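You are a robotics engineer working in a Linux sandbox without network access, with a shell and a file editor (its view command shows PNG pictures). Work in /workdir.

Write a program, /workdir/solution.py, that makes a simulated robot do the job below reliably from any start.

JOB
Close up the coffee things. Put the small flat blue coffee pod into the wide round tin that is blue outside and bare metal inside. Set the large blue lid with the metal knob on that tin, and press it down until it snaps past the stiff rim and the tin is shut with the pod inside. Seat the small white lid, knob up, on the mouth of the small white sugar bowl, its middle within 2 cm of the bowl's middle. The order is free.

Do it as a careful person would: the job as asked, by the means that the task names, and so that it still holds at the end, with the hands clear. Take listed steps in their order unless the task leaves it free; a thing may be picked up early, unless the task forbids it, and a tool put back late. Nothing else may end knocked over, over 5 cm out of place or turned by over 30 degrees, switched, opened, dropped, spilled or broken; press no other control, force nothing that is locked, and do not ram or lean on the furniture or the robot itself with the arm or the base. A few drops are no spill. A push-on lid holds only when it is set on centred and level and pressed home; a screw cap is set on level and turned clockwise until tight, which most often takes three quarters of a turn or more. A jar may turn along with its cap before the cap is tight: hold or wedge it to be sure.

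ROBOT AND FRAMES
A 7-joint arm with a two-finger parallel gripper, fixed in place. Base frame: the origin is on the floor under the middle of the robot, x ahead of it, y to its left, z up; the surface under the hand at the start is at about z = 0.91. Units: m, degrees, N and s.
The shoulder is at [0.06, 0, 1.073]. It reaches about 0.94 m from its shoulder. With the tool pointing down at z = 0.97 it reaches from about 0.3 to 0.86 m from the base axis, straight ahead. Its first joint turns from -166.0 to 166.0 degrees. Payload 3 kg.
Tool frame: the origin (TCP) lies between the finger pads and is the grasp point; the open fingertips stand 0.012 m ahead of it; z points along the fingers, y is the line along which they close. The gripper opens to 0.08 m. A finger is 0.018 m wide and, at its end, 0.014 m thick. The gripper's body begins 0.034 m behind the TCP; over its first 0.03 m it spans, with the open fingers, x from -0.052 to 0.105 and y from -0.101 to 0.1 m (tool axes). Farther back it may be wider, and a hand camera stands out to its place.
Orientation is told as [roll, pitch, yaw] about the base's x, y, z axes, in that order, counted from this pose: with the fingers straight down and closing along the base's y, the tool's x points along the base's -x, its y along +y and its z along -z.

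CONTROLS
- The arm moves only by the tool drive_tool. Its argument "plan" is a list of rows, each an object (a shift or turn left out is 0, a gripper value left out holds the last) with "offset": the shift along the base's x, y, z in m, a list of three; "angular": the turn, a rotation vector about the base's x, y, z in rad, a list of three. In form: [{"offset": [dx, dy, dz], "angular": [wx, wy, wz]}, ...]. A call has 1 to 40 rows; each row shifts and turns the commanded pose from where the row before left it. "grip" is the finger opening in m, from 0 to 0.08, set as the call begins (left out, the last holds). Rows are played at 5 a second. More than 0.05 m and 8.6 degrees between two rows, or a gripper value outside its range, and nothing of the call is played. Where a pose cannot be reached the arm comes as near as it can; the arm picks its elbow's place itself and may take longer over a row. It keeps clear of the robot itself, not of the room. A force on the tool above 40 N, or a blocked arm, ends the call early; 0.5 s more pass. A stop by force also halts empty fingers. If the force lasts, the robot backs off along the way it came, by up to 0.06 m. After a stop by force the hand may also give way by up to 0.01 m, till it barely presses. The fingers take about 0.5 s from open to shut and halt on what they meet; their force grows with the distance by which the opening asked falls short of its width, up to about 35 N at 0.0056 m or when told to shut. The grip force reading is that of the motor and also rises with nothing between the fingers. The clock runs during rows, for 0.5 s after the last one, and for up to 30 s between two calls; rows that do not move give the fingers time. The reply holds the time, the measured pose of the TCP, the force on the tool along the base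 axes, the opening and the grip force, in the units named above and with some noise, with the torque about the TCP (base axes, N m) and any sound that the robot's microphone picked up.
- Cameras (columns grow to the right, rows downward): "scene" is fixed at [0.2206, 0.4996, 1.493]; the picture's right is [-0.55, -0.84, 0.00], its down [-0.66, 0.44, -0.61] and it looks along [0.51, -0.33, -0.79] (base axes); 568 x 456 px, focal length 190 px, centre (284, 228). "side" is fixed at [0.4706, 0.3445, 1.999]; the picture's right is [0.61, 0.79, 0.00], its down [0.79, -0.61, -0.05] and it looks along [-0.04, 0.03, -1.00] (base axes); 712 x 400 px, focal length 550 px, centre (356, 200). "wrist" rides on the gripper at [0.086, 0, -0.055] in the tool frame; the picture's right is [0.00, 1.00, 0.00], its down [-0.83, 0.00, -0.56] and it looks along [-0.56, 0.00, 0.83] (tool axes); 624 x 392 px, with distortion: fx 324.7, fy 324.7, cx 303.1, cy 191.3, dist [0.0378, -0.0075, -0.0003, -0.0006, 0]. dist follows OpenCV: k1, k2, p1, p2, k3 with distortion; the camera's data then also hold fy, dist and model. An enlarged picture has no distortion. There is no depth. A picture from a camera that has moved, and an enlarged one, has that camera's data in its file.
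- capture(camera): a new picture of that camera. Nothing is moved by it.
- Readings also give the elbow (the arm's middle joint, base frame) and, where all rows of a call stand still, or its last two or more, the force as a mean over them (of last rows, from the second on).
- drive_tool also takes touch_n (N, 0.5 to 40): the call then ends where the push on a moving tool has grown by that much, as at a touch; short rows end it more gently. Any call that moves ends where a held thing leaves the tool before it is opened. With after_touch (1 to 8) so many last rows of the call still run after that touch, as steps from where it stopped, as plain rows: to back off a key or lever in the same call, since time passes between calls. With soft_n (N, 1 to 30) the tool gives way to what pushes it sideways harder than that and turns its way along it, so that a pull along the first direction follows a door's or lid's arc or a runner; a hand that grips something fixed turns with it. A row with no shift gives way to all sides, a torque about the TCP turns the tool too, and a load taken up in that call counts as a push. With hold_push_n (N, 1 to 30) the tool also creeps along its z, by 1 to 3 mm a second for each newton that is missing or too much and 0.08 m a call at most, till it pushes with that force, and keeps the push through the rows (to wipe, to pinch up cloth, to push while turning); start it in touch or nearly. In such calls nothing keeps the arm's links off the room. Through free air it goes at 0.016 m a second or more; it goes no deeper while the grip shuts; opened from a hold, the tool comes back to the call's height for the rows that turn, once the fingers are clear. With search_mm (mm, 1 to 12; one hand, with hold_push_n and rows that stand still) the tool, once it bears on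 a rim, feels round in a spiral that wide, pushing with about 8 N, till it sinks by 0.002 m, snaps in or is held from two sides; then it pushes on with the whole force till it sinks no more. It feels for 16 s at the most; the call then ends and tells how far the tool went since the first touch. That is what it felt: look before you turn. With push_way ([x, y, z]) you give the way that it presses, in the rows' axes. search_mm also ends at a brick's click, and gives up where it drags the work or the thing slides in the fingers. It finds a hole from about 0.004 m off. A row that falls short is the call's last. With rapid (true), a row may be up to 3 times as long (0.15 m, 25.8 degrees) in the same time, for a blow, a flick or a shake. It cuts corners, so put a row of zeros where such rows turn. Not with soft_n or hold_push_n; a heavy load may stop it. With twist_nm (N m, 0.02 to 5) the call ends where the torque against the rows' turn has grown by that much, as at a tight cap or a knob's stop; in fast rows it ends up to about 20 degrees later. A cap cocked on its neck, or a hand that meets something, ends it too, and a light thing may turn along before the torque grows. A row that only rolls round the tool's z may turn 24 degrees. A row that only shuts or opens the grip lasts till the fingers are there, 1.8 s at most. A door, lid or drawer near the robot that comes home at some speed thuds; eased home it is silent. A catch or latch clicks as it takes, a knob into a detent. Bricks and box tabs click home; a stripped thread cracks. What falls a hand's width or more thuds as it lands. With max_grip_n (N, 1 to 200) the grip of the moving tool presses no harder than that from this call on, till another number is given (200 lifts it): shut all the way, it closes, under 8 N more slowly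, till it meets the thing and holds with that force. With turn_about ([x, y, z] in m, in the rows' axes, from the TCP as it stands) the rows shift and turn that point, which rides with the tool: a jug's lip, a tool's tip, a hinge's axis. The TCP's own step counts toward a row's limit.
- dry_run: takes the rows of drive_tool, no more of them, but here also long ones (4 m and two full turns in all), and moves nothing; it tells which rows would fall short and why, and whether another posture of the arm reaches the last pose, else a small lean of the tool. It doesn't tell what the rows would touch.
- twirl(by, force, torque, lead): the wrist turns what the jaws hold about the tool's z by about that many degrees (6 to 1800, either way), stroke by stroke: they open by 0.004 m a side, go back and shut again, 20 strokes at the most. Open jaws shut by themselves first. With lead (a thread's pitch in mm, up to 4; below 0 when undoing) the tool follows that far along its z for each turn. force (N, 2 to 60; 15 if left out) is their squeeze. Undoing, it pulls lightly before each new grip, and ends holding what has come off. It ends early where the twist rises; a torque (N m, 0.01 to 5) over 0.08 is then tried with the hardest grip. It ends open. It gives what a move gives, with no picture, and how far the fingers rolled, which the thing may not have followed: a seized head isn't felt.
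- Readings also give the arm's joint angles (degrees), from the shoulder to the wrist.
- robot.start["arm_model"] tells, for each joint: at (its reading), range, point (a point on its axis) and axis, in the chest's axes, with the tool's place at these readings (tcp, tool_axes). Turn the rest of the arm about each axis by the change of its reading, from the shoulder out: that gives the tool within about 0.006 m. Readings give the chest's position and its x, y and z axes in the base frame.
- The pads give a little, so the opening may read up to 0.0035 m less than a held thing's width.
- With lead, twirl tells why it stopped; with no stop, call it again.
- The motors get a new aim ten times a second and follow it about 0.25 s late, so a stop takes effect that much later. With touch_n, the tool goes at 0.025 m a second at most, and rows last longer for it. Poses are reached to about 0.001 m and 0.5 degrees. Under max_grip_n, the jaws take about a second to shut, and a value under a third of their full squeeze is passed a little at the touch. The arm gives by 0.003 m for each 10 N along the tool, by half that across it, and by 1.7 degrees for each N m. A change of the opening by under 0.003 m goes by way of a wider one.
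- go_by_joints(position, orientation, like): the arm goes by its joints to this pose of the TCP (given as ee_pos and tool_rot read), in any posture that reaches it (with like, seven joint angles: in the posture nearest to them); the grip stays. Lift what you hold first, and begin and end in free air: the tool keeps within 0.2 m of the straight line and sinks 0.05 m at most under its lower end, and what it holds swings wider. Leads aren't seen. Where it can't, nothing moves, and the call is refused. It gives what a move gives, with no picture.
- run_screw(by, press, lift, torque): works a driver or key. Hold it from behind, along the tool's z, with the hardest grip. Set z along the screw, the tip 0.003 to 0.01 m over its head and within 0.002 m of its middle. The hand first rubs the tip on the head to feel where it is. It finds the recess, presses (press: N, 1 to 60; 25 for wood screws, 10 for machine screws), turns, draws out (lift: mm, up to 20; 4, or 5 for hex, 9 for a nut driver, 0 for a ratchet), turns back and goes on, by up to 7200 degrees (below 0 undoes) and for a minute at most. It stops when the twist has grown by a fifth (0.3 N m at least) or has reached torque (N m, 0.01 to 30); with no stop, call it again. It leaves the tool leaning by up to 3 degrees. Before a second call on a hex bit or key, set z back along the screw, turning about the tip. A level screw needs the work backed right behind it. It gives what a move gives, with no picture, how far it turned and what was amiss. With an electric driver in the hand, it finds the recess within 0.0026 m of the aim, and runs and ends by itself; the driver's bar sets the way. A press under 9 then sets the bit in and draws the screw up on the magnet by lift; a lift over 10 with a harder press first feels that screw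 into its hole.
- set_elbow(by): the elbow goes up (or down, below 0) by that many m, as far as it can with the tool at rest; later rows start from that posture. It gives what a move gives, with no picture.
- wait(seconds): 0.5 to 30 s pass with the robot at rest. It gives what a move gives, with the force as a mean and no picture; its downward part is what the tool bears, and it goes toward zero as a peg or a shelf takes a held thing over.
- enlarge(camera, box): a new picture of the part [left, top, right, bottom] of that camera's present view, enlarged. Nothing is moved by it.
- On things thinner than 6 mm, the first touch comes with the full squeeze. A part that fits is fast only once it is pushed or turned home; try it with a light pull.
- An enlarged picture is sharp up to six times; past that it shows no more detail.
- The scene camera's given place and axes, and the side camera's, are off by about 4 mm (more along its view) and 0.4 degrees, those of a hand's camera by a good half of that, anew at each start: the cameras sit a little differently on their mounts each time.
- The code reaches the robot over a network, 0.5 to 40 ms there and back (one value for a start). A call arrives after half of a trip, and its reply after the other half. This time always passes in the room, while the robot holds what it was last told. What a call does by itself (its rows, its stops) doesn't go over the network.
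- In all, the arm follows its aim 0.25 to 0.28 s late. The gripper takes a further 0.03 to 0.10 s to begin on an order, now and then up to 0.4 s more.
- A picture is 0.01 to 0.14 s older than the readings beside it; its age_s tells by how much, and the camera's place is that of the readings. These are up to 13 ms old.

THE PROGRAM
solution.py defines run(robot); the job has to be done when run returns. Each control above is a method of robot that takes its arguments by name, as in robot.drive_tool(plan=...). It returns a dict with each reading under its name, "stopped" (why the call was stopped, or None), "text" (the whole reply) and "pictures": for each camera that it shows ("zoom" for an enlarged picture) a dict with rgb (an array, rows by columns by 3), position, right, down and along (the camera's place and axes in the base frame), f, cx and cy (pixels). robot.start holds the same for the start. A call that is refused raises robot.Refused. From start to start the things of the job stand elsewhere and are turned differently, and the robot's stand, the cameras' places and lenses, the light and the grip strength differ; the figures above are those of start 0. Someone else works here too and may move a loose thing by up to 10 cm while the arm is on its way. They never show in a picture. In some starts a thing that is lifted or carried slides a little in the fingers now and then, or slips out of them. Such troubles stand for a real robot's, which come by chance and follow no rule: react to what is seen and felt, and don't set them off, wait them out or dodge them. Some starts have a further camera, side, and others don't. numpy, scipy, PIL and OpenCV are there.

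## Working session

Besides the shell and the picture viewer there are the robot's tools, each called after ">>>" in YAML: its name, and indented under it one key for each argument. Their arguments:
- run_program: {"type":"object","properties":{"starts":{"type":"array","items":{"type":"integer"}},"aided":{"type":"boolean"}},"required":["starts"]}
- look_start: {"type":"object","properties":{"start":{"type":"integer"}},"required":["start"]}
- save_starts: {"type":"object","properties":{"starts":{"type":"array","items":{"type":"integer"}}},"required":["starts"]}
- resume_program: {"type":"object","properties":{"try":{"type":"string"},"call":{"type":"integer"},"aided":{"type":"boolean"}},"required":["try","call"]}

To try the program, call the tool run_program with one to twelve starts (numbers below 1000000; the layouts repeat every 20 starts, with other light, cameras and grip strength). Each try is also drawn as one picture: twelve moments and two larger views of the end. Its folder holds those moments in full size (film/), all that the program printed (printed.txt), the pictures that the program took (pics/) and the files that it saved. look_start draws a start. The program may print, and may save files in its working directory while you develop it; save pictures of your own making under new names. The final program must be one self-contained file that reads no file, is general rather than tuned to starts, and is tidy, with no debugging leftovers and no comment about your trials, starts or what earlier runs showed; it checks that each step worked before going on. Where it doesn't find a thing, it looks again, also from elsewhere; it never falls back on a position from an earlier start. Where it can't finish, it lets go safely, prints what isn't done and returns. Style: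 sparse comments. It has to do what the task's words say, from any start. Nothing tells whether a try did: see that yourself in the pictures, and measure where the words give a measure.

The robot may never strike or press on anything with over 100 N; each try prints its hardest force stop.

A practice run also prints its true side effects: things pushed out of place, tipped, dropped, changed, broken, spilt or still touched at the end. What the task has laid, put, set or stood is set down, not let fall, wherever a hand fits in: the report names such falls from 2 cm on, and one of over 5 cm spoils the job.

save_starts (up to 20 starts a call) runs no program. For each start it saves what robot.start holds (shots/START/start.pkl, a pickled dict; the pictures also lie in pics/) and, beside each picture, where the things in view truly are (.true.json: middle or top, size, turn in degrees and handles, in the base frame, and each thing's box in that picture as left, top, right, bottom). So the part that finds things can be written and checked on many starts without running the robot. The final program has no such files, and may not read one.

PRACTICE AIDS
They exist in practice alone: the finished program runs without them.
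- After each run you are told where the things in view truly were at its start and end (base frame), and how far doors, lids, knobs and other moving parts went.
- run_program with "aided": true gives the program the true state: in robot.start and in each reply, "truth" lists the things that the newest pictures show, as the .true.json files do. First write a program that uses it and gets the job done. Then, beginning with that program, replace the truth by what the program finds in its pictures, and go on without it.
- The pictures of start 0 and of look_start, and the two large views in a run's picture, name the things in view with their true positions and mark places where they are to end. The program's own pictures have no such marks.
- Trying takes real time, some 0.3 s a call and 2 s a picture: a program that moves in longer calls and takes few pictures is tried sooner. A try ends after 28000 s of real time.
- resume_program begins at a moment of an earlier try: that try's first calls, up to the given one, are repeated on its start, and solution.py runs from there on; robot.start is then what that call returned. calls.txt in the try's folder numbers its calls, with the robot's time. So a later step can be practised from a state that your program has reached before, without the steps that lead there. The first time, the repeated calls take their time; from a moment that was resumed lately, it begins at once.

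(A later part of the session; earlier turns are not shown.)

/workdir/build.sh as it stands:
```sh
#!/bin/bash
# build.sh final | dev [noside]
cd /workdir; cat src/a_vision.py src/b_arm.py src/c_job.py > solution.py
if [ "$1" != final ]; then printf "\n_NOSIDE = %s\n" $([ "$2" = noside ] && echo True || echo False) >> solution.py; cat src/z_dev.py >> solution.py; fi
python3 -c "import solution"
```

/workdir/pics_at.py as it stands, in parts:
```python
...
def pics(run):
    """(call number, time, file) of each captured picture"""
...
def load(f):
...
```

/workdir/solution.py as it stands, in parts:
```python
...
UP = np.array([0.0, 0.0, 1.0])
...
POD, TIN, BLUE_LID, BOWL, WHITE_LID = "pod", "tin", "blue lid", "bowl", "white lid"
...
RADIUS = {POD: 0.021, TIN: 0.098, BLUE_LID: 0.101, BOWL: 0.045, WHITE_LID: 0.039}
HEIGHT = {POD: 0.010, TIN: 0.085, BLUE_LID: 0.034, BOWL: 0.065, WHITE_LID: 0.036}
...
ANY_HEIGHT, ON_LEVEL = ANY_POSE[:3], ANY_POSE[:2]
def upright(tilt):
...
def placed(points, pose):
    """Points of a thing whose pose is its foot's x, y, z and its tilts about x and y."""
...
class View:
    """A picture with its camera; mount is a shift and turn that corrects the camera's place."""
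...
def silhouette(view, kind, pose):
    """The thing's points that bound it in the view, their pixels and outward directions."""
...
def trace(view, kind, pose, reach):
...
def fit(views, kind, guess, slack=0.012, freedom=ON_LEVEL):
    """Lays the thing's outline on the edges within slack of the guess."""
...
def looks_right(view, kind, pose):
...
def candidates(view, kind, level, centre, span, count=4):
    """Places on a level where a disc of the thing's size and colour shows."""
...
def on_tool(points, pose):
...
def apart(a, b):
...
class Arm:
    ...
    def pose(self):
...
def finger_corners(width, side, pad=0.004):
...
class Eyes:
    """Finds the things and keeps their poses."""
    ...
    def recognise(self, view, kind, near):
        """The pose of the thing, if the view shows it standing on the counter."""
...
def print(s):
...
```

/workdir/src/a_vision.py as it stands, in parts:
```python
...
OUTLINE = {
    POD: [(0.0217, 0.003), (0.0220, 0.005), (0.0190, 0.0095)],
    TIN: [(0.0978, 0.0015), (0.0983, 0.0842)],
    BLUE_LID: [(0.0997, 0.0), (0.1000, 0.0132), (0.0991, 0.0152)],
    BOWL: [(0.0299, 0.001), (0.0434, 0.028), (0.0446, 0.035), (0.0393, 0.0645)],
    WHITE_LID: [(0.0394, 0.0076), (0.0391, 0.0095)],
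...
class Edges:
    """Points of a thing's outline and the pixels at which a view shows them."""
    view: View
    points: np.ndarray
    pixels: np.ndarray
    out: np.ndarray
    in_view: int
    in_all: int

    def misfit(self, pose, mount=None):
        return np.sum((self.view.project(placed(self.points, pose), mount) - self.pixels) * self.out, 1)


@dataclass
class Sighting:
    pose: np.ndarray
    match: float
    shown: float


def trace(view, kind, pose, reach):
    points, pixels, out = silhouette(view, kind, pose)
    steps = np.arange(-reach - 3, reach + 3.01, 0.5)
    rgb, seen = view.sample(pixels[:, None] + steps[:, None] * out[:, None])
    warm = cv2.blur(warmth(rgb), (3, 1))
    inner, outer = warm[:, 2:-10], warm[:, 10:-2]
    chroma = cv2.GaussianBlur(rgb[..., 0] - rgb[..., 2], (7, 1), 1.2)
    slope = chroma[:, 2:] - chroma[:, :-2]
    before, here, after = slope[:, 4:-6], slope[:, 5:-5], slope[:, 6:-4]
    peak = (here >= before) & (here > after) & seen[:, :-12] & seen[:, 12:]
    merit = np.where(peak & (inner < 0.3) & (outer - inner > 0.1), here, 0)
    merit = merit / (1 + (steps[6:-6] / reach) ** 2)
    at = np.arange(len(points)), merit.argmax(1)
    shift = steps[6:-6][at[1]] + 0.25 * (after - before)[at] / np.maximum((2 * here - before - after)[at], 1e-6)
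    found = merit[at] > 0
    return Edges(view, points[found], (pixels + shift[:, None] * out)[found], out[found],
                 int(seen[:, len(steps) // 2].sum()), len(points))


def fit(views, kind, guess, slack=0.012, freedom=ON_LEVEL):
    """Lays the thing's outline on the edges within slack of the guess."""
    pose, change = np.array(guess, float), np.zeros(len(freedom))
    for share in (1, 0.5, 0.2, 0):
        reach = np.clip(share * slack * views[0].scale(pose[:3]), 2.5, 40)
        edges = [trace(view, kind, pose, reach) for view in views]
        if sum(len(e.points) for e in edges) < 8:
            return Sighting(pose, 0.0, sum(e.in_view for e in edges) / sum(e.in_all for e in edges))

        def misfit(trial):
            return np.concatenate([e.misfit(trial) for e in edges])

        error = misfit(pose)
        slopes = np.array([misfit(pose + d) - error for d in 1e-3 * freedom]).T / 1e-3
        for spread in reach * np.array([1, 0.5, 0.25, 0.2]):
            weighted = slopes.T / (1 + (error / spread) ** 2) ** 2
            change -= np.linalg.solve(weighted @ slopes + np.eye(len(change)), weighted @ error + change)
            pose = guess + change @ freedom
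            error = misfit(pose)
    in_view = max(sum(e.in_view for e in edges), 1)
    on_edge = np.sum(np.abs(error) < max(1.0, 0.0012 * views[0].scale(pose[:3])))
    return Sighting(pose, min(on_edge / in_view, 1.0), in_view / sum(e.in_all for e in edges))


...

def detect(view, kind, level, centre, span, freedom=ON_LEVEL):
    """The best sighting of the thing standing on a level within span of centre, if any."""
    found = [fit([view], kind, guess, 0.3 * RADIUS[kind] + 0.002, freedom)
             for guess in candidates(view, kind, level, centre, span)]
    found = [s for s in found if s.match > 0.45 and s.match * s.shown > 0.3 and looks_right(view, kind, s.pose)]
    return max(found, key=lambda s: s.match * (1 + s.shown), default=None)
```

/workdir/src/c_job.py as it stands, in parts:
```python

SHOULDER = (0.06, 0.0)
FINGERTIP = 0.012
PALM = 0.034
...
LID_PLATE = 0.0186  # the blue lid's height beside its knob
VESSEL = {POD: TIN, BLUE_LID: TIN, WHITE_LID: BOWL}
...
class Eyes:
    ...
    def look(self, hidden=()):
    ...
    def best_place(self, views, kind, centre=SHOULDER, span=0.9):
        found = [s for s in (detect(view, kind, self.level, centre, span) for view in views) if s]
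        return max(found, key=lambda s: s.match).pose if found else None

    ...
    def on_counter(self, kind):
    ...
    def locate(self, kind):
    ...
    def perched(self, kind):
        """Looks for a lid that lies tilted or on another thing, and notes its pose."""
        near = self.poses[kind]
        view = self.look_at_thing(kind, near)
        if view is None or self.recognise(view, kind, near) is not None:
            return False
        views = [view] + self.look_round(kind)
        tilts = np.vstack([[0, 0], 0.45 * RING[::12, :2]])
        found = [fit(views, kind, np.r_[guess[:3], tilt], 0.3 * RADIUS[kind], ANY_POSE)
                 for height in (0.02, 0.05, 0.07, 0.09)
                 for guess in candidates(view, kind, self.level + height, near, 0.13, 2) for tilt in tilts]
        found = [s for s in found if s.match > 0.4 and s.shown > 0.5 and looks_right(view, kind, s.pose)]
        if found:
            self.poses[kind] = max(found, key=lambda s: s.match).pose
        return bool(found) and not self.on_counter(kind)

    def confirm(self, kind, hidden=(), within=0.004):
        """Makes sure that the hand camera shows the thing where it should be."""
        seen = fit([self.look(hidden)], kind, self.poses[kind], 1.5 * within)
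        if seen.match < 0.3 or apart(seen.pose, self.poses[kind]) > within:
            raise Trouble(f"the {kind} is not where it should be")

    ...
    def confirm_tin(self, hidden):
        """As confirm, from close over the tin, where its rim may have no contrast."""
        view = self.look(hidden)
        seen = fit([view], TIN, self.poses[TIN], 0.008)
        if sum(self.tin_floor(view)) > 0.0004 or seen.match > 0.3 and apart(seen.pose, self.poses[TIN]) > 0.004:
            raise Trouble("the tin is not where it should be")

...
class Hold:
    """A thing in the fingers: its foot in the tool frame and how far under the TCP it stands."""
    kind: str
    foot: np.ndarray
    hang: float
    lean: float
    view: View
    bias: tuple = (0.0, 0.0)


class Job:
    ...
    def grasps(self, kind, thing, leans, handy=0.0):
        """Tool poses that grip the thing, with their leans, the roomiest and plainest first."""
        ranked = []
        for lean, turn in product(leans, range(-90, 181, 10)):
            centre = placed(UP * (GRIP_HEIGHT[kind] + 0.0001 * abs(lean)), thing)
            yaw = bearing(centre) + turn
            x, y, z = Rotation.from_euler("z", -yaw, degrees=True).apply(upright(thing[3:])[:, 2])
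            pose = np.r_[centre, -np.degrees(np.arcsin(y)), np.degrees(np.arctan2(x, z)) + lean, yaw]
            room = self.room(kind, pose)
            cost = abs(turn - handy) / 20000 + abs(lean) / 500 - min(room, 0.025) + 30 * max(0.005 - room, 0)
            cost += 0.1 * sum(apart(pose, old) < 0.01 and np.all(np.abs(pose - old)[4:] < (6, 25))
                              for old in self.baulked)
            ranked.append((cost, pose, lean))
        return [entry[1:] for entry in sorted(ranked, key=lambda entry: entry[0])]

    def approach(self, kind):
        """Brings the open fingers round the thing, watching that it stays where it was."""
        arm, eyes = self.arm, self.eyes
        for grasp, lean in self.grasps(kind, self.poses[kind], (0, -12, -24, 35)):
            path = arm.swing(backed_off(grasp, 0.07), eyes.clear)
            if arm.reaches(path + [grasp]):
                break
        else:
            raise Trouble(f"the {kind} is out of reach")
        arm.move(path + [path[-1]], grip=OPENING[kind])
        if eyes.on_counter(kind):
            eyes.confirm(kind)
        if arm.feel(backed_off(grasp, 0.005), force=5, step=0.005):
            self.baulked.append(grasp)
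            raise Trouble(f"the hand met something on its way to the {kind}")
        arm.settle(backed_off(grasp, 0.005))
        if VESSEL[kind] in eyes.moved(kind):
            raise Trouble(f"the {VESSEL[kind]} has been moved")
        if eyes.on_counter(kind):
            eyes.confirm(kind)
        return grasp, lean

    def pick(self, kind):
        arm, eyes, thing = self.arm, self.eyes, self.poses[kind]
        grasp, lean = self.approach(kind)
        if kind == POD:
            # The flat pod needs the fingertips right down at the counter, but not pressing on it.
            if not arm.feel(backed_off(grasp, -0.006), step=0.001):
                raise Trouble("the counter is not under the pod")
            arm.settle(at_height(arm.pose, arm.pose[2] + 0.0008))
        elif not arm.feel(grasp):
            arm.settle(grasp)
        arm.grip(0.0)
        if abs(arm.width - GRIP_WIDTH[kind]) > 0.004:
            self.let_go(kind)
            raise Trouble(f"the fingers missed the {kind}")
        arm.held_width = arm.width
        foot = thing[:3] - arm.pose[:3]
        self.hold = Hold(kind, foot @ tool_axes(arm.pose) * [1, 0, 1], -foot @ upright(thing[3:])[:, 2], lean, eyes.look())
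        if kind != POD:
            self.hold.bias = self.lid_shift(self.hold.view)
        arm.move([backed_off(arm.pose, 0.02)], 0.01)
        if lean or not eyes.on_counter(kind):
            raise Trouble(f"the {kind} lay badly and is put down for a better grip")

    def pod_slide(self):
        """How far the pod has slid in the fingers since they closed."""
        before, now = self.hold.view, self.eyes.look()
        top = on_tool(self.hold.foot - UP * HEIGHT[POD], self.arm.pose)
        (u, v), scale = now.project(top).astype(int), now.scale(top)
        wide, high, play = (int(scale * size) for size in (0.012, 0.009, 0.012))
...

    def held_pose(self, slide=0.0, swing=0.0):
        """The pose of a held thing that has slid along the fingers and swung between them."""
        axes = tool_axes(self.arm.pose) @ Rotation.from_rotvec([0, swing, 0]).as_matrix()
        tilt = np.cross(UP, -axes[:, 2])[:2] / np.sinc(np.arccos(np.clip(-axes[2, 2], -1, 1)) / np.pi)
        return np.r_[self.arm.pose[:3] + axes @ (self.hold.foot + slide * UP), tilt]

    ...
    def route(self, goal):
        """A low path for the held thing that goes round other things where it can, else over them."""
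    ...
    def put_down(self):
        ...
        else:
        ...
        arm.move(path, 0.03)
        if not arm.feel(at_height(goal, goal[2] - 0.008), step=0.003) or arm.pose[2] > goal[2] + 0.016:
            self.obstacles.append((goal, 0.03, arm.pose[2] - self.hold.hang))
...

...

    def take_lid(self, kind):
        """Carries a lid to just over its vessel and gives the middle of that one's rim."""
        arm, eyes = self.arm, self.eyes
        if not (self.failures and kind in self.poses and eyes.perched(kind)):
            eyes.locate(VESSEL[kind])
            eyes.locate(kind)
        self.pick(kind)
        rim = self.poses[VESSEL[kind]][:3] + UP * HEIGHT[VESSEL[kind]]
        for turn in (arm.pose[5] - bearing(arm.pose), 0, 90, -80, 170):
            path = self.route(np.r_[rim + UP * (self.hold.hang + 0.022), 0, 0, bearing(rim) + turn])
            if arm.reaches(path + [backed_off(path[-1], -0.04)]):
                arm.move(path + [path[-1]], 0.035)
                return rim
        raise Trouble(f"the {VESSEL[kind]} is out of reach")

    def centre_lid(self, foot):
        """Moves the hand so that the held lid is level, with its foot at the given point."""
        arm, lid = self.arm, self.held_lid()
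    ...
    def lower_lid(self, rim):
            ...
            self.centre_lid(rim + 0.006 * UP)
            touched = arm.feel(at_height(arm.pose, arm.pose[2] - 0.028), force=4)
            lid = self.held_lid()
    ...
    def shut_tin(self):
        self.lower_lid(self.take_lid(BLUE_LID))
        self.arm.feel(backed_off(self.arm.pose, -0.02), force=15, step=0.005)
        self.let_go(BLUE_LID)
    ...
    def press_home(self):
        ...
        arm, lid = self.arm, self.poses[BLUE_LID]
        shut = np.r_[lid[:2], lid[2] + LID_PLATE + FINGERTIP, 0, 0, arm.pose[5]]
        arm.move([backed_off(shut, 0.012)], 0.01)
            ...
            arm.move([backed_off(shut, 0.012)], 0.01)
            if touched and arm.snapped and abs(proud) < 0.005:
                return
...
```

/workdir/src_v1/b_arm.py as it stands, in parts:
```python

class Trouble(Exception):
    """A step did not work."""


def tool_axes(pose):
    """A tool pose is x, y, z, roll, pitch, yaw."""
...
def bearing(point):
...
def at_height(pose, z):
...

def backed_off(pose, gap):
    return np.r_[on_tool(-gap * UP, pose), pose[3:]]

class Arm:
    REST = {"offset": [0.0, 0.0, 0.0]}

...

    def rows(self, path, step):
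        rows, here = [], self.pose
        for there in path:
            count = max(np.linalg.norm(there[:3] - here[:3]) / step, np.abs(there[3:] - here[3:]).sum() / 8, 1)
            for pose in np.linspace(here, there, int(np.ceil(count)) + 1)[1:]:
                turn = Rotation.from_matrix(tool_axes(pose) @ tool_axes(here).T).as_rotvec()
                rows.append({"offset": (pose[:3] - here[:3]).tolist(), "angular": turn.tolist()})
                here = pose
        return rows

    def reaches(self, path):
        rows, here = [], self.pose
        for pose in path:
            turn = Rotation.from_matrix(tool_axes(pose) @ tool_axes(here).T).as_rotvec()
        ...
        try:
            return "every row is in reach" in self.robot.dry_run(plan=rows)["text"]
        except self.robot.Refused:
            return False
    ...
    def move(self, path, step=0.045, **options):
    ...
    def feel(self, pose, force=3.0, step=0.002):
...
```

View /tmp/m.png

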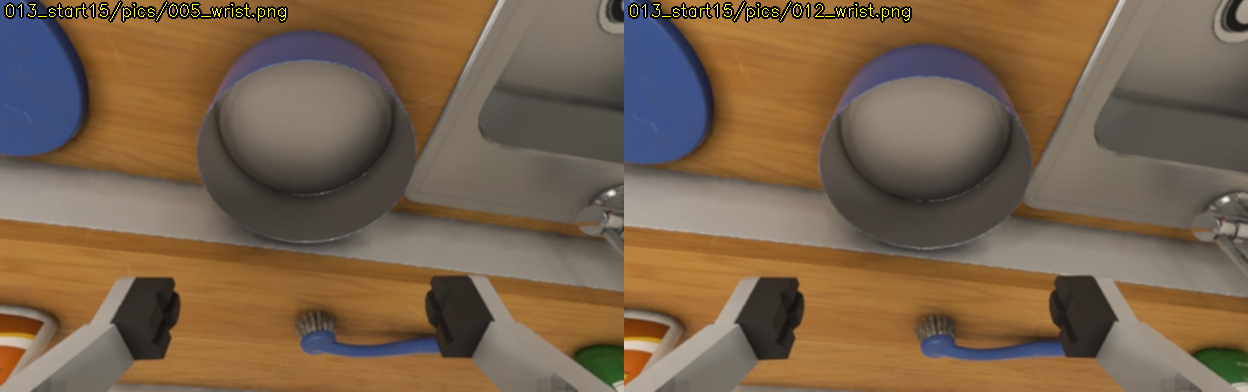

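```bash
cd /workdir && ./build.sh dev && cat > /tmp/t.py <<'EOF'
import sys; sys.path.insert(0,'/workdir')
from solution import *
from pics_at import *
import builtins; print=builtins.print
for f in ('005','012'):
    v=View(load(f'runs/013_start15/pics/{f}_wrist.png'))
    near=np.array([0.816,0.153,0.91,0,0])
    for g in list(candidates(v,TIN,0.91,near,0.2))+[near]:
        s=fit([v],TIN,g,0.3*RADIUS[TIN]+0.002,ANY_HEIGHT)
        print(f,np.round(g[:2],3),np.round(s.pose[:3],4),round(s.match,2),s.shown,looks_right(v,TIN,s.pose))
EOF
python3 /tmp/t.py
```

```text
005 [0.829 0.15 ] [0.8104 0.1504 0.924 ] 0.31 1.0 True
005 [0.816 0.153] [0.8103 0.1504 0.924 ] 0.3 1.0 True
012 [0.829 0.15 ] [0.8101 0.1502 0.9239] 0.31 1.0 True
012 [0.816 0.153] [0.8102 0.1501 0.9239] 0.3 1.0 True
```

```bash
cd /workdir && cat > /tmp/t.py <<'EOF'
import sys; sys.path.insert(0,'/workdir')
from solution import *
from pics_at import *
import builtins; print=builtins.print
p=load(f'runs/013_start15/pics/005_wrist.png'); v=View(p)
near=np.array([0.816,0.153,0.91,0,0])
ims=[]
for g,slack,fr in ((near,0.004,ON_LEVEL),(near,0.03,ANY_HEIGHT)):
    s=fit([v],TIN,g,slack,fr); print(s)
    im=cv2.resize(p['rgb'][10:260,180:430],None,fx=3,fy=3,interpolation=cv2.INTER_CUBIC)
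    e=trace(v,TIN,s.pose,6)
    for q in silhouette(v,TIN,s.pose)[1]: cv2.circle(im,tuple(((q-[180,10]+.5)*3).astype(int)),1,(0,255,0),-1)
    for q in e.pixels: cv2.circle(im,tuple(((q-[180,10]+.5)*3).astype(int)),2,(255,0,0),1)
    ims.append(im)
Image.fromarray(np.hstack(ims)).save('/tmp/m.png')
EOF
python3 /tmp/t.py
```

```text
Sighting(pose=array([0.81312914, 0.1509074 , 0.91      , 0.        , 0.        ]), match=np.float64(0.43243243243243246), shown=1.0)
Sighting(pose=array([0.81032404, 0.15038132, 0.92401567, 0.        , 0.        ]), match=np.float64(0.2972972972972973), shown=1.0)
```

View /tmp/m.png

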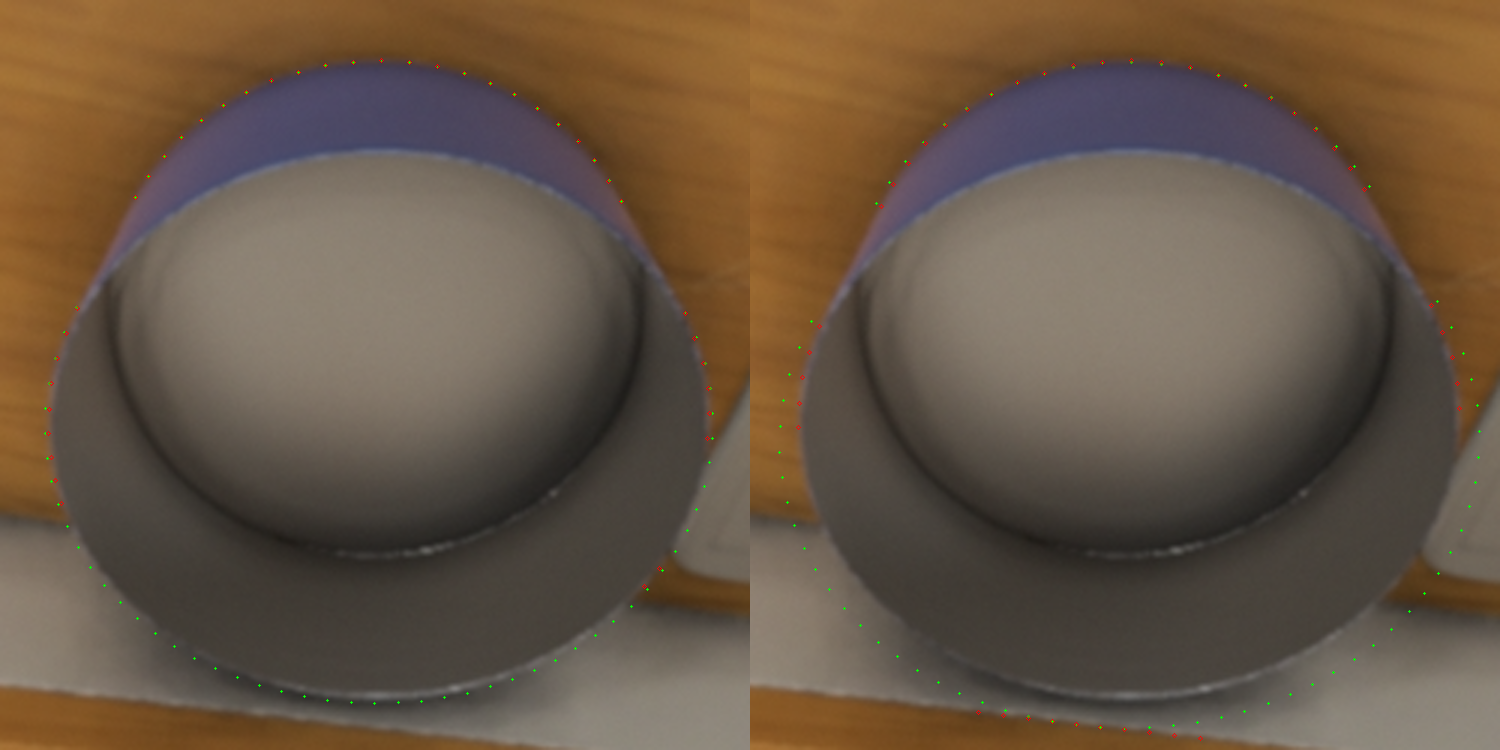

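```bash
cd /workdir && python3 - <<'EOF'
a=open('src/a_vision.py').read()
a=a.replace('''    return Edges(view, points[found], (pixels + shift[:, None] * out)[found], out[found],
                 int(seen[:, len(steps) // 2].sum()), len(points))
''','''    middle = len(steps) // 2
    telling = seen[:, middle] & (found | (warm[:, middle + 8] > 0.28))
    return Edges(view, points[found], (pixels + shift[:, None] * out)[found], out[found], telling.sum(), len(points))
''')
a=a.replace('''def detect(view, kind, level, centre, span, freedom=ON_LEVEL):
    """The best sighting of the thing standing on a level within span of centre, if any."""
    found = [fit([view], kind, guess, 0.3 * RADIUS[kind] + 0.002, freedom)
             for guess in candidates(view, kind, level, centre, span)]
    found = [s for s in found if s.match > 0.45 and s.match * s.shown > 0.3 and looks_right(view, kind, s.pose)]
''','''def detect(view, kind, level, centre, span, freedom=ON_LEVEL):
    """The best sighting of the thing standing on a level within span of centre, if any."""
    rough = [fit([view], kind, guess, 0.3 * RADIUS[kind] + 0.002) for guess in candidates(view, kind, level, centre, span)]
    found = [fit([view], kind, s.pose, 0.008, freedom) for s in rough]
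    found = [s for s in found if s.match > 0.5 and s.match * s.shown > 0.3 and looks_right(view, kind, s.pose)]
''')
open('src/a_vision.py','w').write(a)
EOF
./build.sh dev; cat testdet.py | head -40; cat > testloc.py <<'EOF'
import sys,re,glob,ast; sys.path.insert(0,'/workdir')
from solution import *
from pics_at import *
import builtins; print=builtins.print
from multiprocessing import Pool
def items(run):
    ps=pics(run); k=0; mount=np.zeros(6); level=0.91; cal=False; last=None; pose=None; w=0.08
    for l in open(run+'/log.txt'):
        m=re.search(r' t[\d.]+ (\[.*?\]) (\[.*?\]) F\S+ g([\d.]+)',l)
        if m and not l.startswith('*'): pose=np.r_[ast.literal_eval(m[1]),ast.literal_eval(m[2])]; w=float(m[3])
        if re.match(r'\s+\d+ (capture|enlarge)',l):
            if 'capture' in l: last=(ps[k][2],pose,w)
            k+=1
        m=re.search(r'calibrate\[\] -> True (\[.*\]) ([\d.]+)',l)
        if m: mount=np.array(ast.literal_eval(m[1]))/1e3; level=float(m[2]); cal=True
        m=re.search(r"locate\['(.*)'\] -> (\[.*?\]) err(\[.*?\])",l)
        if m:
            t=np.array(ast.literal_eval(m[2])); t[:3]-=np.array(ast.literal_eval(m[3]))/1e3
            yield m[1],t,last,mount,level,cal
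def one(it):
    kind,t,(f,pose,w),mount,level,cal=it
    v=View(load(f),mount,[on_tool(finger_corners(w,s),pose) for s in(-1,1)])
    e=Eyes.__new__(Eyes); e.level=level; e.height_doubt=0.008 if cal else 0.03
    p=Eyes.recognise(e,v,kind,t)
    if p is None: print('MISS',kind,f); return None
    s=fit([v],kind,p,0.004)
    return kind,cal,apart(p,t)*1e3,apart(s.pose,t)*1e3,s.match,s.shown,f
if __name__=='__main__':
    its=[i for g in sys.argv[1:] for r in glob.glob('runs/'+g) for i in items(r)]
    res=[r for r in Pool(8).map(one,its) if r]
    for kind in OUTLINE:
        a=np.array([r[2:6] for r in res if r[0]==kind and r[1]])
        print(kind,len(a),'free rms/max',np.sqrt((a[:,0]**2).mean()).round(2),a[:,0].max().round(2),'level',np.sqrt((a[:,1]**2).mean()).round(2),a[:,1].max().round(2),'min match/shown',a[:,2].min().round(2),a[:,3].min().round(2))
EOF
python3 testloc.py '01[123]_*'
```

```text
import pickle,glob,json,sys,time,os
exec(open('src/a_vision.py').read())
N={'decaf pod':'pod','biscuit tin':'tin','lid':'blue lid','sugar bowl':'bowl','sugar bowl lid':'white lid'}
from collections import defaultdict
miss=defaultdict(list);wrong=defaultdict(list);err=defaultdict(list);t0=time.time();n=0
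for s in sorted(map(int,os.listdir('shots'))):
    d=pickle.load(open(f'shots/{s}/start.pkl','rb'));T={}
    for f in glob.glob(f'shots/{s}/pics/*.true.json'):
        for t in json.load(open(f))['things']:
            if t['name'] in N: T[N[t['name']]]=np.array(t['centre'][:2])
    for c in ('scene','side'):
        if c not in d['pictures']: print(s,'no',c);continue
        v=View(d['pictures'][c]);n+=1
        for k in OUTLINE:
            r=detect(v,k,0.91,(0.06,0),0.9)
            if r is None: miss[c,k].append(s)
            elif k in T:
                e=np.linalg.norm(r.pose[:2]-T[k])
                if e>0.04: wrong[c,k].append((s,r.pose[:2].round(2).tolist(),round(float(r.match),2)))
                else: err[c,k].append((e,r.match))
for key in sorted(err): e=np.array(err[key]);print(key,'err',np.median(e[:,0]).round(3),e[:,0].max().round(3),'match',np.percentile(e[:,1],[0,10,50]).round(2),'miss',miss[key],'wrong',wrong[key])
print((time.time()-t0)/n)
pod 27 free rms/max 0.75 1.2 level 0.74 1.22 min match/shown 1.0 1.0
tin 52 free rms/max 0.88 1.98 level 0.86 1.8 min match/shown 0.97 0.74
blue lid 25 free rms/max 0.85 1.45 level 0.85 1.47 min match/shown 1.0 1.0
bowl 21 free rms/max 0.83 1.27 level 0.83 1.32 min match/shown 1.0 0.88
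white lid 21 free rms/max 0.97 1.78 level 0.98 1.75 min match/shown 1.0 0.86
```

```bash
cd /workdir && python3 testdet.py | cut -c1-330
```

```text
('scene', 'blue lid') err 0.007 0.018 match [0.88 0.96 1.  ] miss [] wrong []
('scene', 'bowl') err 0.006 0.017 match [0.69 0.75 0.92] miss [18, 125, 137] wrong []
('scene', 'pod') err 0.005 0.022 match [0.82 1.   1.  ] miss [16, 128] wrong [(17, [0.79, 0.19], 0.64)]
('scene', 'tin') err 0.005 0.023 match [0.64 0.9  1.  ] miss [2, 130, 133, 135, 137] wrong []
('scene', 'white lid') err 0.006 0.021 match [0.8  0.93 1.  ] miss [] wrong []
('side', 'blue lid') err 0.004 0.007 match [0.96 0.99 1.  ] miss [] wrong []
('side', 'bowl') err 0.004 0.006 match [0.68 0.8  0.95] miss [] wrong []
('side', 'pod') err 0.004 0.007 match [1. 1. 1.] miss [2, 124] wrong []
('side', 'tin') err 0.004 0.007 match [0.83 0.97 1.  ] miss [] wrong []
('side', 'white lid') err 0.004 0.008 match [0.78 0.86 1.  ] miss [] wrong []
0.2772129654884338
```

```bash
cd /workdir && python3 - <<'EOF'
a=open('src/a_vision.py').read()
a=a.replace('''    in_view: int
    in_all: int
''','''    testable: int
    in_all: int
''')
a=a.replace('''class Sighting:
    pose: np.ndarray
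    match: float
    shown: float
''','''class Sighting:
    """A fitted pose, with the share on edges of the testable outline and of the whole outline."""
    pose: np.ndarray
    match: float
    support: float
''')
a=a.replace("return Sighting(pose, 0.0, sum(e.in_view for e in edges) / sum(e.in_all for e in edges))","return Sighting(pose, 0.0, 0.0)")
a=a.replace("    in_view = max(sum(e.in_view for e in edges), 1)\n","")
a=a.replace("return Sighting(pose, min(on_edge / in_view, 1.0), in_view / sum(e.in_all for e in edges))","return Sighting(pose, on_edge / sum(e.testable for e in edges), on_edge / sum(e.in_all for e in edges))")
a=a.replace("telling","testable")
a=a.replace("s.match * s.shown > 0.3","s.support > 0.3").replace("s.match * (1 + s.shown)","s.match + s.support")
open('src/a_vision.py','w').write(a)
c=open('src/c_job.py').read()
c=c.replace("s.match > 0.4 and s.shown > 0.5 and","s.match > 0.6 and s.support > 0.3 and")
c=c.replace("key=lambda s: s.match)","key=lambda s: s.support)")
c=c.replace("if seen.match < 0.3 or apart","if seen.match < 0.4 or apart").replace("or seen.match > 0.3 and apart","or seen.support > 0.25 and apart")
open('src/c_job.py','w').write(c)
EOF
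sed -i 's/v.shown/v.support/' src/z_dev.py; sed -i 's/s.shown/s.support/' testloc.py; grep -n "shown\|in_view" src/*.py; ./build.sh dev; grep -h tin_floor runs/013*/log.txt | cut -c1-70 | awk '{printf "%s %s | ", $6,$7}'
```

```text
src/c_job.py:214:            seen = [(view, s) for view, s in seen if s.match > 0.6 and s.shown > 0.5
[0. 0.] | [0. 0.] | [9.99 0. | [0. 0.] | [0. 0.] | [0. 0.] | [10.03 0. | [0. 0.] | [0. 0.] | [7.2 0. | [0. 0.] | [0. 0.] | [6.17 0. | [0. 0.] | [0. 0.] | [7.01 0. | 
```

>>> run_program:
  starts: [15,17,18,19,35,25]
  aided: true

```text
start 15: the program ran to its end; ended at 31 s after 32 calls; force stops 0; side effects: none; picture: runs/014_start15/film.png
truly, at the start (base frame, m): decaf pod middle [0.368, 0.145, 0.915], turned -25.0 degrees; biscuit tin middle [0.816, 0.153, 0.952], turned 121.0 degrees; sugar bowl lid middle [0.452, -0.02, 0.928], turned 141.0 degrees; sugar bowl middle [0.576, -0.067, 0.942], turned -99.0 degrees
truly, at the end (base frame, m): decaf pod middle [0.368, 0.145, 0.915], turned -25.0 degrees; biscuit tin middle [0.816, 0.153, 0.952], turned 121.0 degrees; sugar bowl lid middle [0.452, -0.02, 0.928], turned 141.0 degrees; sugar bowl middle [0.576, -0.067, 0.942], turned -99.0 degrees; lid middle [0.805, -0.17, 0.927], turned 180.0 degrees
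truly, parts that move: spray bottle trigger turns from 0 (shut) to 20 (open) degrees: -0 at the start, -0 to -0 on the way, -0 at the end; tap spout turns from 0 (shut) to 60 (open) degrees: 0 at the start, 0 to 0 on the way, 0 at the end; tap lever turns from 0 (shut) to 40 (open) degrees: -0 at the start, -0 to -0 on the way, -0 at the end

    step()
    ~~~~^^
  File "solution.py", line 611, in begin
    self.eyes.survey()
    ~~~~~~~~~~~~~~~~^^
  File "solution.py", line 550, in survey
    if self.calibrate(views + self.look_round(last)):
       ~~~~~~~~~~~~~~^^^^^^^^^^^^^^^^^^^^^^^^^^^^^^^
  File "solution.py", line 983, in g
    try: o=f(self,*a,**k)
           ~^^^^^^^^^^^^^
  File "solution.py", line 561, in calibrate
    seen = [(view, s) for view, s in seen if s.match > 0.6 and s.shown > 0.5
                                                               ^^^^^^^
AttributeError: 'Sighting' object has no attribute 'shown'

start 17: the program ran to its end; ended at 29 s after 29 calls; force stops 0; side effects: none; picture: runs/014_start17/film.png
truly, at the start (base frame, m): decaf pod middle [0.118, 0.459, 0.915], turned -71.0 degrees; biscuit tin middle [0.419, 0.652, 0.952], turned 69.0 degrees; sugar bowl lid middle [0.353, 0.224, 0.928], turned -148.0 degrees; sugar bowl middle [0.301, 0.383, 0.942], turned 44.0 degrees
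truly, at the end (base frame, m): decaf pod middle [0.118, 0.459, 0.915], turned -71.0 degrees; biscuit tin middle [0.419, 0.652, 0.952], turned 69.0 degrees; sugar bowl lid middle [0.353, 0.224, 0.928], turned -148.0 degrees; sugar bowl middle [0.301, 0.383, 0.942], turned 44.0 degrees; lid middle [0.66, 0.419, 0.927], turned -135.0 degrees
truly, parts that move: tap spout turns from 0 (shut) to 60 (open) degrees: 0 at the start, 0 to 0 on the way, 0 at the end; tap lever turns from 0 (shut) to 40 (open) degrees: -0 at the start, -0 to -0 on the way, -0 at the end

    step()
    ~~~~^^
  File "solution.py", line 611, in begin
    self.eyes.survey()
    ~~~~~~~~~~~~~~~~^^
  File "solution.py", line 550, in survey
    if self.calibrate(views + self.look_round(last)):
       ~~~~~~~~~~~~~~^^^^^^^^^^^^^^^^^^^^^^^^^^^^^^^
  File "solution.py", line 983, in g
    try: o=f(self,*a,**k)
           ~^^^^^^^^^^^^^
  File "solution.py", line 561, in calibrate
    seen = [(view, s) for view, s in seen if s.match > 0.6 and s.shown > 0.5
                                                               ^^^^^^^
AttributeError: 'Sighting' object has no attribute 'shown'

start 18: the program ran to its end; ended at 27 s after 29 calls; force stops 0; side effects: none; picture: runs/014_start18/film.png
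truly, at the start (base frame, m): decaf pod middle [0.231, 0.531, 0.915], turned -50.0 degrees; biscuit tin middle [0.392, 0.621, 0.952], turned -160.0 degrees; sugar bowl lid middle [0.477, 0.271, 0.928], turned -43.0 degrees; sugar bowl middle [0.386, 0.168, 0.942], turned 158.0 degrees
truly, at the end (base frame, m): decaf pod middle [0.231, 0.531, 0.915], turned -50.0 degrees; biscuit tin middle [0.392, 0.621, 0.952], turned -160.0 degrees; sugar bowl lid middle [0.477, 0.271, 0.928], turned -43.0 degrees; sugar bowl middle [0.386, 0.168, 0.942], turned 158.0 degrees; lid middle [0.598, 0.435, 0.927], turned -135.0 degrees; sponge middle [0.778, 0.226, 0.926]
truly, parts that move: tap spout turns from 0 (shut) to 60 (open) degrees: 0 at the start, 0 to 0 on the way, 0 at the end; spray bottle trigger turns from 0 (shut) to 20 (open) degrees: -0 at the start, -0 to -0 on the way, -0 at the end; tap lever turns from 0 (shut) to 40 (open) degrees: -0 at the start, -0 to -0 on the way, -0 at the end

    step()
    ~~~~^^
  File "solution.py", line 611, in begin
    self.eyes.survey()
    ~~~~~~~~~~~~~~~~^^
  File "solution.py", line 550, in survey
    if self.calibrate(views + self.look_round(last)):
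       ~~~~~~~~~~~~~~^^^^^^^^^^^^^^^^^^^^^^^^^^^^^^^
  File "solution.py", line 983, in g
    try: o=f(self,*a,**k)
           ~^^^^^^^^^^^^^
  File "solution.py", line 561, in calibrate
    seen = [(view, s) for view, s in seen if s.match > 0.6 and s.shown > 0.5
                                                               ^^^^^^^
AttributeError: 'Sighting' object has no attribute 'shown'

start 19: the program ran to its end; ended at 31 s after 31 calls; force stops 0; side effects: none; picture: runs/014_start19/film.png
truly, at the start (base frame, m): decaf pod middle [0.119, 0.536, 0.915], turned -168.0 degrees; biscuit tin middle [0.324, 0.624, 0.952], turned 17.0 degrees; sugar bowl lid middle [0.472, 0.293, 0.928], turned -53.0 degrees; sugar bowl middle [0.18, 0.444, 0.942], turned -72.0 degrees
truly, at the end (base frame, m): decaf pod middle [0.119, 0.536, 0.915], turned -168.0 degrees; biscuit tin middle [0.324, 0.624, 0.952], turned 17.0 degrees; sugar bowl lid middle [0.472, 0.293, 0.928], turned -53.0 degrees; sugar bowl middle [0.18, 0.444, 0.942], turned -72.0 degrees; lid middle [0.549, 0.484, 0.927], turned -135.0 degrees; sponge middle [0.742, 0.262, 0.926]

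    step()
    ~~~~^^
  File "solution.py", line 611, in begin
    self.eyes.survey()
    ~~~~~~~~~~~~~~~~^^
  File "solution.py", line 550, in survey
    if self.calibrate(views + self.look_round(last)):
       ~~~~~~~~~~~~~~^^^^^^^^^^^^^^^^^^^^^^^^^^^^^^^
  File "solution.py", line 983, in g
    try: o=f(self,*a,**k)
           ~^^^^^^^^^^^^^
  File "solution.py", line 561, in calibrate
    seen = [(view, s) for view, s in seen if s.match > 0.6 and s.shown > 0.5
                                                               ^^^^^^^
AttributeError: 'Sighting' object has no attribute 'shown'

start 35: the program ran to its end; ended at 30 s after 29 calls; force stops 0; side effects: none; picture: runs/014_start35/film.png
truly, at the start (base frame, m): decaf pod middle [0.368, 0.145, 0.915], turned -25.0 degrees; biscuit tin middle [0.816, 0.153, 0.952], turned 121.0 degrees; sugar bowl lid middle [0.452, -0.02, 0.928], turned 141.0 degrees; sugar bowl middle [0.576, -0.067, 0.942], turned -99.0 degrees
truly, at the end (base frame, m): decaf pod middle [0.368, 0.145, 0.915], turned -25.0 degrees; biscuit tin middle [0.816, 0.153, 0.952], turned 121.0 degrees; sugar bowl lid middle [0.452, -0.02, 0.928], turned 141.0 degrees; sugar bowl middle [0.576, -0.067, 0.942], turned -99.0 degrees; lid middle [0.805, -0.17, 0.927], turned 180.0 degrees
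truly, parts that move: spray bottle trigger turns from 0 (shut) to 20 (open) degrees: -0 at the start, -0 to -0 on the way, -0 at the end; tap spout turns from 0 (shut) to 60 (open) degrees: 0 at the start, 0 to 0 on the way, 0 at the end; tap lever turns from 0 (shut) to 40 (open) degrees: -0 at the start, -0 to -0 on the way, -0 at the end
the arm fell short

    step()
    ~~~~^^
  File "solution.py", line 611, in begin
    self.eyes.survey()
    ~~~~~~~~~~~~~~~~^^
  File "solution.py", line 550, in survey
    if self.calibrate(views + self.look_round(last)):
       ~~~~~~~~~~~~~~^^^^^^^^^^^^^^^^^^^^^^^^^^^^^^^
  File "solution.py", line 983, in g
    try: o=f(self,*a,**k)
           ~^^^^^^^^^^^^^
  File "solution.py", line 561, in calibrate
    seen = [(view, s) for view, s in seen if s.match > 0.6 and s.shown > 0.5
                                                               ^^^^^^^
AttributeError: 'Sighting' object has no attribute 'shown'

start 25: the program ran to its end; ended at 30 s after 31 calls; force stops 0; side effects: none; picture: runs/014_start25/film.png
truly, at the start (base frame, m): decaf pod middle [0.493, 0.274, 0.915], turned -127.0 degrees; biscuit tin middle [0.76, 0.195, 0.952], turned 86.0 degrees; sugar bowl lid middle [0.586, -0.125, 0.928], turned 1.0 degrees; sugar bowl middle [0.558, 0.158, 0.942], turned 118.0 degrees
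truly, at the end (base frame, m): decaf pod middle [0.493, 0.274, 0.915], turned -127.0 degrees; biscuit tin middle [0.76, 0.195, 0.952], turned 86.0 degrees; sugar bowl lid middle [0.586, -0.125, 0.928], turned 1.0 degrees; sugar bowl middle [0.558, 0.158, 0.942], turned 118.0 degrees; lid middle [0.78, -0.029, 0.927], turned -180.0 degrees
truly, parts that move: spray bottle trigger turns from 0 (shut) to 20 (open) degrees: -0 at the start, -0 to -0 on the way, -0 at the end

    step()
    ~~~~^^
  File "solution.py", line 611, in begin
    self.eyes.survey()
    ~~~~~~~~~~~~~~~~^^
  File "solution.py", line 550, in survey
    if self.calibrate(views + self.look_round(last)):
       ~~~~~~~~~~~~~~^^^^^^^^^^^^^^^^^^^^^^^^^^^^^^^
  File "solution.py", line 983, in g
    try: o=f(self,*a,**k)
           ~^^^^^^^^^^^^^
  File "solution.py", line 561, in calibrate
    seen = [(view, s) for view, s in seen if s.match > 0.6 and s.shown > 0.5
                                                               ^^^^^^^
AttributeError: 'Sighting' object has no attribute 'shown'
```

```bash
cd /workdir && sed -i 's/s.match > 0.6 and s.shown > 0.5/s.match > 0.7 and s.support > 0.45/' src/c_job.py && ./build.sh dev && grep -B4 -m1 "fell short" runs/014_start35/log.txt | cut -c1-260; python3 - <<'EOF'
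import pickle,numpy as np
d=pickle.load(open('/workdir/shots/15/start.pkl','rb'))
m=d['arm_model']; print(str(m)[:1300])
EOF
```

```text
  5 capture 
* t4.7 locate['tin'] -> [0.8162,0.1537,0.91,0.0,0.0] err[0.2,0.7,0.5] tilt 0.0/0
  6 dry_run would fall short: row 2, 3, 4 (row 2: the arm is stretched; short by 0.015 m and 1.0 degrees; no clear posture
  8 drive n9 {'grip': 0.08} t7.2 [0.7841,-0.141,1.1318] [-0.2,4.1,-10.0] F-0.2 g0.0799 J[-12,56,5,21,-5,107,0] {'out of reach,approached as fa': 'row 8 (row 8: the arm is stretched; short by 0.02 m and 2.0 degrees)'}
* t7.2 locate['blue lid'] TROUBLE the arm fell short
{'at': [18.74, -30.81, 5.24, 119.28, 2.68, 91.44, 23.33], 'range': [[-164.0, 164.0], [-99.0, 99.0], [-164.0, 164.0], [6.0, 174.0], [-164.0, 164.0], [-33.0, 179.0], [-209.0, 119.0]], 'point': [[0.06, 0.0, 0.0], [0.06, 0.0, 0.0], [-0.0933, -0.052, 0.2714], [-0.0289, -0.0222, 0.3135], [0.3203, 0.1324, 0.4054], [0.3203, 0.1324, 0.4054], [0.4011, 0.1672, 0.2984]], 'axis': [[0.0, 0.0, 1.0], [-0.3213, 0.947, 0.0], [-0.4851, -0.1646, 0.8589], [-0.3942, 0.9178, -0.0468], [0.9181, 0.3956, 0.0248], [-0.3957, 0.9184, 0.0], [-0.0003, -0.0001, -1.0]], 'slides': [False, False, False, False, False, False, False], 'tcp': [0.401, 0.1672, 0.1984], 'tool_axes': [[-1.0, 0.0004, 0.0003], [0.0004, 1.0, -0.0001], [-0.0003, -0.0001, -1.0]]}
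```

```bash
cd /workdir && python3 - <<'EOF'
b=open('src/b_arm.py').read()
b=b.replace('''

class Trouble(Exception):''','''

SHOULDER = np.array([0.06, 0.0, 1.073])
WRIST_BACK, WRIST_ASIDE, ARM_LENGTH = 0.207, 0.088, 0.714


class Trouble(Exception):''',1)
b=b.replace('''class Arm:
''','''def spare_reach(pose):
    """How much farther the wrist could go from the shoulder before the elbow is nearly straight."""
    along = tool_axes(pose)[:, 2]
    flange = pose[:3] - WRIST_BACK * along - SHOULDER
    return ARM_LENGTH - np.hypot(flange @ along, np.linalg.norm(np.cross(flange, along)) - WRIST_ASIDE)


def row(here, there):
    turn = Rotation.from_matrix(tool_axes(there) @ tool_axes(here).T).as_rotvec()
    return {"offset": (there[:3] - here[:3]).tolist(), "angular": turn.tolist()}


class Arm:
''')
old=b[b.index("    def rows(self, path, step):"):b.index("        try:\n            return \"every row")]
b=b.replace(old,'''    def rows(self, path, step):
        poses = [self.pose]
        for there in path:
            change = there - poses[-1]
            count = max(np.linalg.norm(change[:3]) / step, np.abs(change[3:]).sum() / 8, 1)
            poses += list(np.linspace(poses[-1], there, int(np.ceil(count)) + 1)[1:])
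        return list(map(row, poses, poses[1:]))

    def reaches(self, path):
        if min(map(spare_reach, path)) < 0:
            return False
        rows = list(map(row, [self.pose] + path, path))
''')
open('src/b_arm.py','w').write(b)
c=open('src/c_job.py').read()
c=c.replace("SHOULDER = (0.06, 0.0)\n","")
c=c.replace('''    """A thing in the fingers: its foot in the tool frame and how far under the TCP it stands."""
    kind: str
    foot: np.ndarray
    hang: float
    lean: float
    view: View
    bias: tuple = (0.0, 0.0)
''','''    """A thing in the fingers: how far the tool leans from its axis, and where its foot is from the TCP."""
    kind: str
    lean: float
    aside: float
    hang: float
    view: View
    bias: tuple = (0.0, 0.0)
''')
c=c.replace('''        foot = thing[:3] - arm.pose[:3]
        self.hold = Hold(kind, foot @ tool_axes(arm.pose) * [1, 0, 1], -foot @ upright(thing[3:])[:, 2], lean, eyes.look())
''','''        aside, _, hang = (thing[:3] - arm.pose[:3]) @ tool_axes(arm.pose) @ upright([0, -np.radians(lean)])
        self.hold = Hold(kind, lean, aside, hang, eyes.look())
''')
c=c.replace("top = on_tool(self.hold.foot - UP * HEIGHT[POD], self.arm.pose)","top = placed(UP * HEIGHT[POD], self.held_pose())")
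c=c.replace('''        axes = tool_axes(self.arm.pose) @ Rotation.from_rotvec([0, swing, 0]).as_matrix()
''','''        axes = tool_axes(self.arm.pose) @ upright([0, swing - np.radians(self.hold.lean)])
''')
c=c.replace("axes @ (self.hold.foot + slide * UP)","axes @ [self.hold.aside, 0, self.hold.hang + slide]")
c=c.replace("    def approach(self, kind):","    def approach(self, kind, leans):")
c=c.replace("self.grasps(kind, self.poses[kind], (0, -12, -24, 35))","self.grasps(kind, self.poses[kind], leans)")
c=c.replace("    def pick(self, kind):","    def pick(self, kind, wanted_lean=0):")
c=c.replace("self.approach(kind)\n","self.approach(kind, wanted_lean + np.array([0, -12, -24, 35]))\n")
c=c.replace("abs(lean) / 500","abs(lean - leans[0]) / 500")
c=c.replace("        if lean or not eyes.on_counter(kind):","        if lean != wanted_lean or not eyes.on_counter(kind):")
old=c[c.index("    def take_lid"):c.index("    def centre_lid")]
c=c.replace(old,'''    def take_lid(self, kind):
        """Carries a lid to just over its vessel and gives the middle of that one's rim."""
        arm, eyes = self.arm, self.eyes
        if self.failures and kind in self.poses and eyes.perched(kind):
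            self.pick(kind)
        rim = eyes.locate(VESSEL[kind])[:3] + UP * HEIGHT[VESSEL[kind]]
        lean = 0 if spare_reach(np.r_[rim + 0.065 * UP, 0, 0, 0]) > 0 else -12
        eyes.locate(kind)
        self.pick(kind, lean)
        for turn in (arm.pose[5] - bearing(arm.pose), 0, 90, -80, 170):
            path = self.route(np.r_[rim + UP * (self.hold.hang + 0.022), 0, lean, bearing(rim) + turn])
            if arm.reaches(path + [lowered(path[-1], 0.04)]):
                arm.move(path + [path[-1]], 0.035)
                return rim
        raise Trouble(f"the {VESSEL[kind]} is out of reach")

''')
c=c.replace("arm.feel(at_height(arm.pose, arm.pose[2] - 0.028), force=4)","arm.feel(lowered(arm.pose, 0.028), force=4)")
c=c.replace("self.arm.feel(backed_off(self.arm.pose, -0.02), force=15","self.arm.feel(lowered(self.arm.pose, 0.02), force=15")
c=c.replace("arm.feel(at_height(goal, goal[2] - 0.008), step=0.003)","arm.feel(lowered(goal, 0.008), step=0.003)")
old=c[c.index("        shut = np.r_[lid[:2]"):c.index("            if touched and arm.snapped")]
c=c.replace(old,'''        shut = np.r_[lid[:2], lid[2] + LID_PLATE + FINGERTIP, arm.pose[3:]]
        above = lowered(shut, -0.012)
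        arm.move([above], 0.01)
        for force in (18, 30):
            touched = arm.feel(lowered(shut, 0.03), force)
            tips = on_tool(np.vstack([finger_corners(arm.width, side, 0) for side in (-1, 1)]), arm.pose)
            proud = tips[:, 2].min() - lid[2] - LID_PLATE
            arm.move([above], 0.01)
''')
open('src/c_job.py','w').write(c)
b=open('src/b_arm.py').read()
b=b.replace('''def backed_off(''','''def lowered(pose, depth):
    return at_height(pose, pose[2] - depth)


def backed_off(''')
open('src/b_arm.py','w').write(b)
EOF
./build.sh dev; python3 -m pyflakes solution.py 2>/dev/null | head
```

```text
(no output)
```

>>> run_program:
  starts: [15,35]
  aided: true

```text
start 15: the program ran to its end; ended at 130 s after 136 calls; force stops 0; side effects: none; picture: runs/015_start15/film.png
truly, at the start (base frame, m): decaf pod middle [0.368, 0.145, 0.915], turned -25.0 degrees; biscuit tin middle [0.816, 0.153, 0.952], turned 121.0 degrees; sugar bowl lid middle [0.452, -0.02, 0.928], turned 141.0 degrees; sugar bowl middle [0.576, -0.067, 0.942], turned -99.0 degrees
truly, at the end (base frame, m): decaf pod middle [0.811, 0.198, 0.919], turned -39.0 degrees; biscuit tin middle [0.816, 0.152, 0.952], turned 121.0 degrees; sugar bowl lid middle [0.575, -0.067, 0.986], turned 137.0 degrees; sugar bowl middle [0.576, -0.067, 0.942], turned -99.0 degrees; lid middle [0.816, 0.152, 0.998], turned -157.0 degrees; sponge middle [0.66, -0.39, 0.926]; spray bottle middle [1.06, -0.15, 1.161], turned -90.0 degrees
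truly, parts that move: spray bottle trigger turns from 0 (shut) to 20 (open) degrees: -0 at the start, -0 to -0 on the way, -0 at the end; tap spout turns from 0 (shut) to 60 (open) degrees: 0 at the start, 0 to 0 on the way, 0 at the end; tap lever turns from 0 (shut) to 40 (open) degrees: -0 at the start, -0 to -0 on the way, -0 at the end; sink unit cupboard door turns from 0 (shut) to 94 (open) degrees: 0 at the start, 0 to 0 on the way, 0 at the end
Setback: the pod is not where it should be

start 35: the program ran to its end; ended at 122 s after 126 calls; force stops 0; side effects: none; picture: runs/015_start35/film.png
truly, at the start (base frame, m): decaf pod middle [0.368, 0.145, 0.915], turned -25.0 degrees; biscuit tin middle [0.816, 0.153, 0.952], turned 121.0 degrees; sugar bowl lid middle [0.452, -0.02, 0.928], turned 141.0 degrees; sugar bowl middle [0.576, -0.067, 0.942], turned -99.0 degrees
truly, at the end (base frame, m): decaf pod middle [0.809, 0.199, 0.919], turned -57.0 degrees; biscuit tin middle [0.816, 0.153, 0.952], turned 121.0 degrees; sugar bowl lid middle [0.576, -0.068, 0.986], turned 138.0 degrees; sugar bowl middle [0.576, -0.067, 0.942], turned -99.0 degrees; lid middle [0.816, 0.153, 0.997], turned -158.0 degrees; sponge middle [0.66, -0.39, 0.926]; spray bottle middle [1.06, -0.15, 1.161], turned -90.0 degrees
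truly, parts that move: spray bottle trigger turns from 0 (shut) to 20 (open) degrees: -0 at the start, -0 to -0 on the way, -0 at the end; tap spout turns from 0 (shut) to 60 (open) degrees: 0 at the start, 0 to 0 on the way, 0 at the end; tap lever turns from 0 (shut) to 40 (open) degrees: -0 at the start, -0 to -0 on the way, -0 at the end
```

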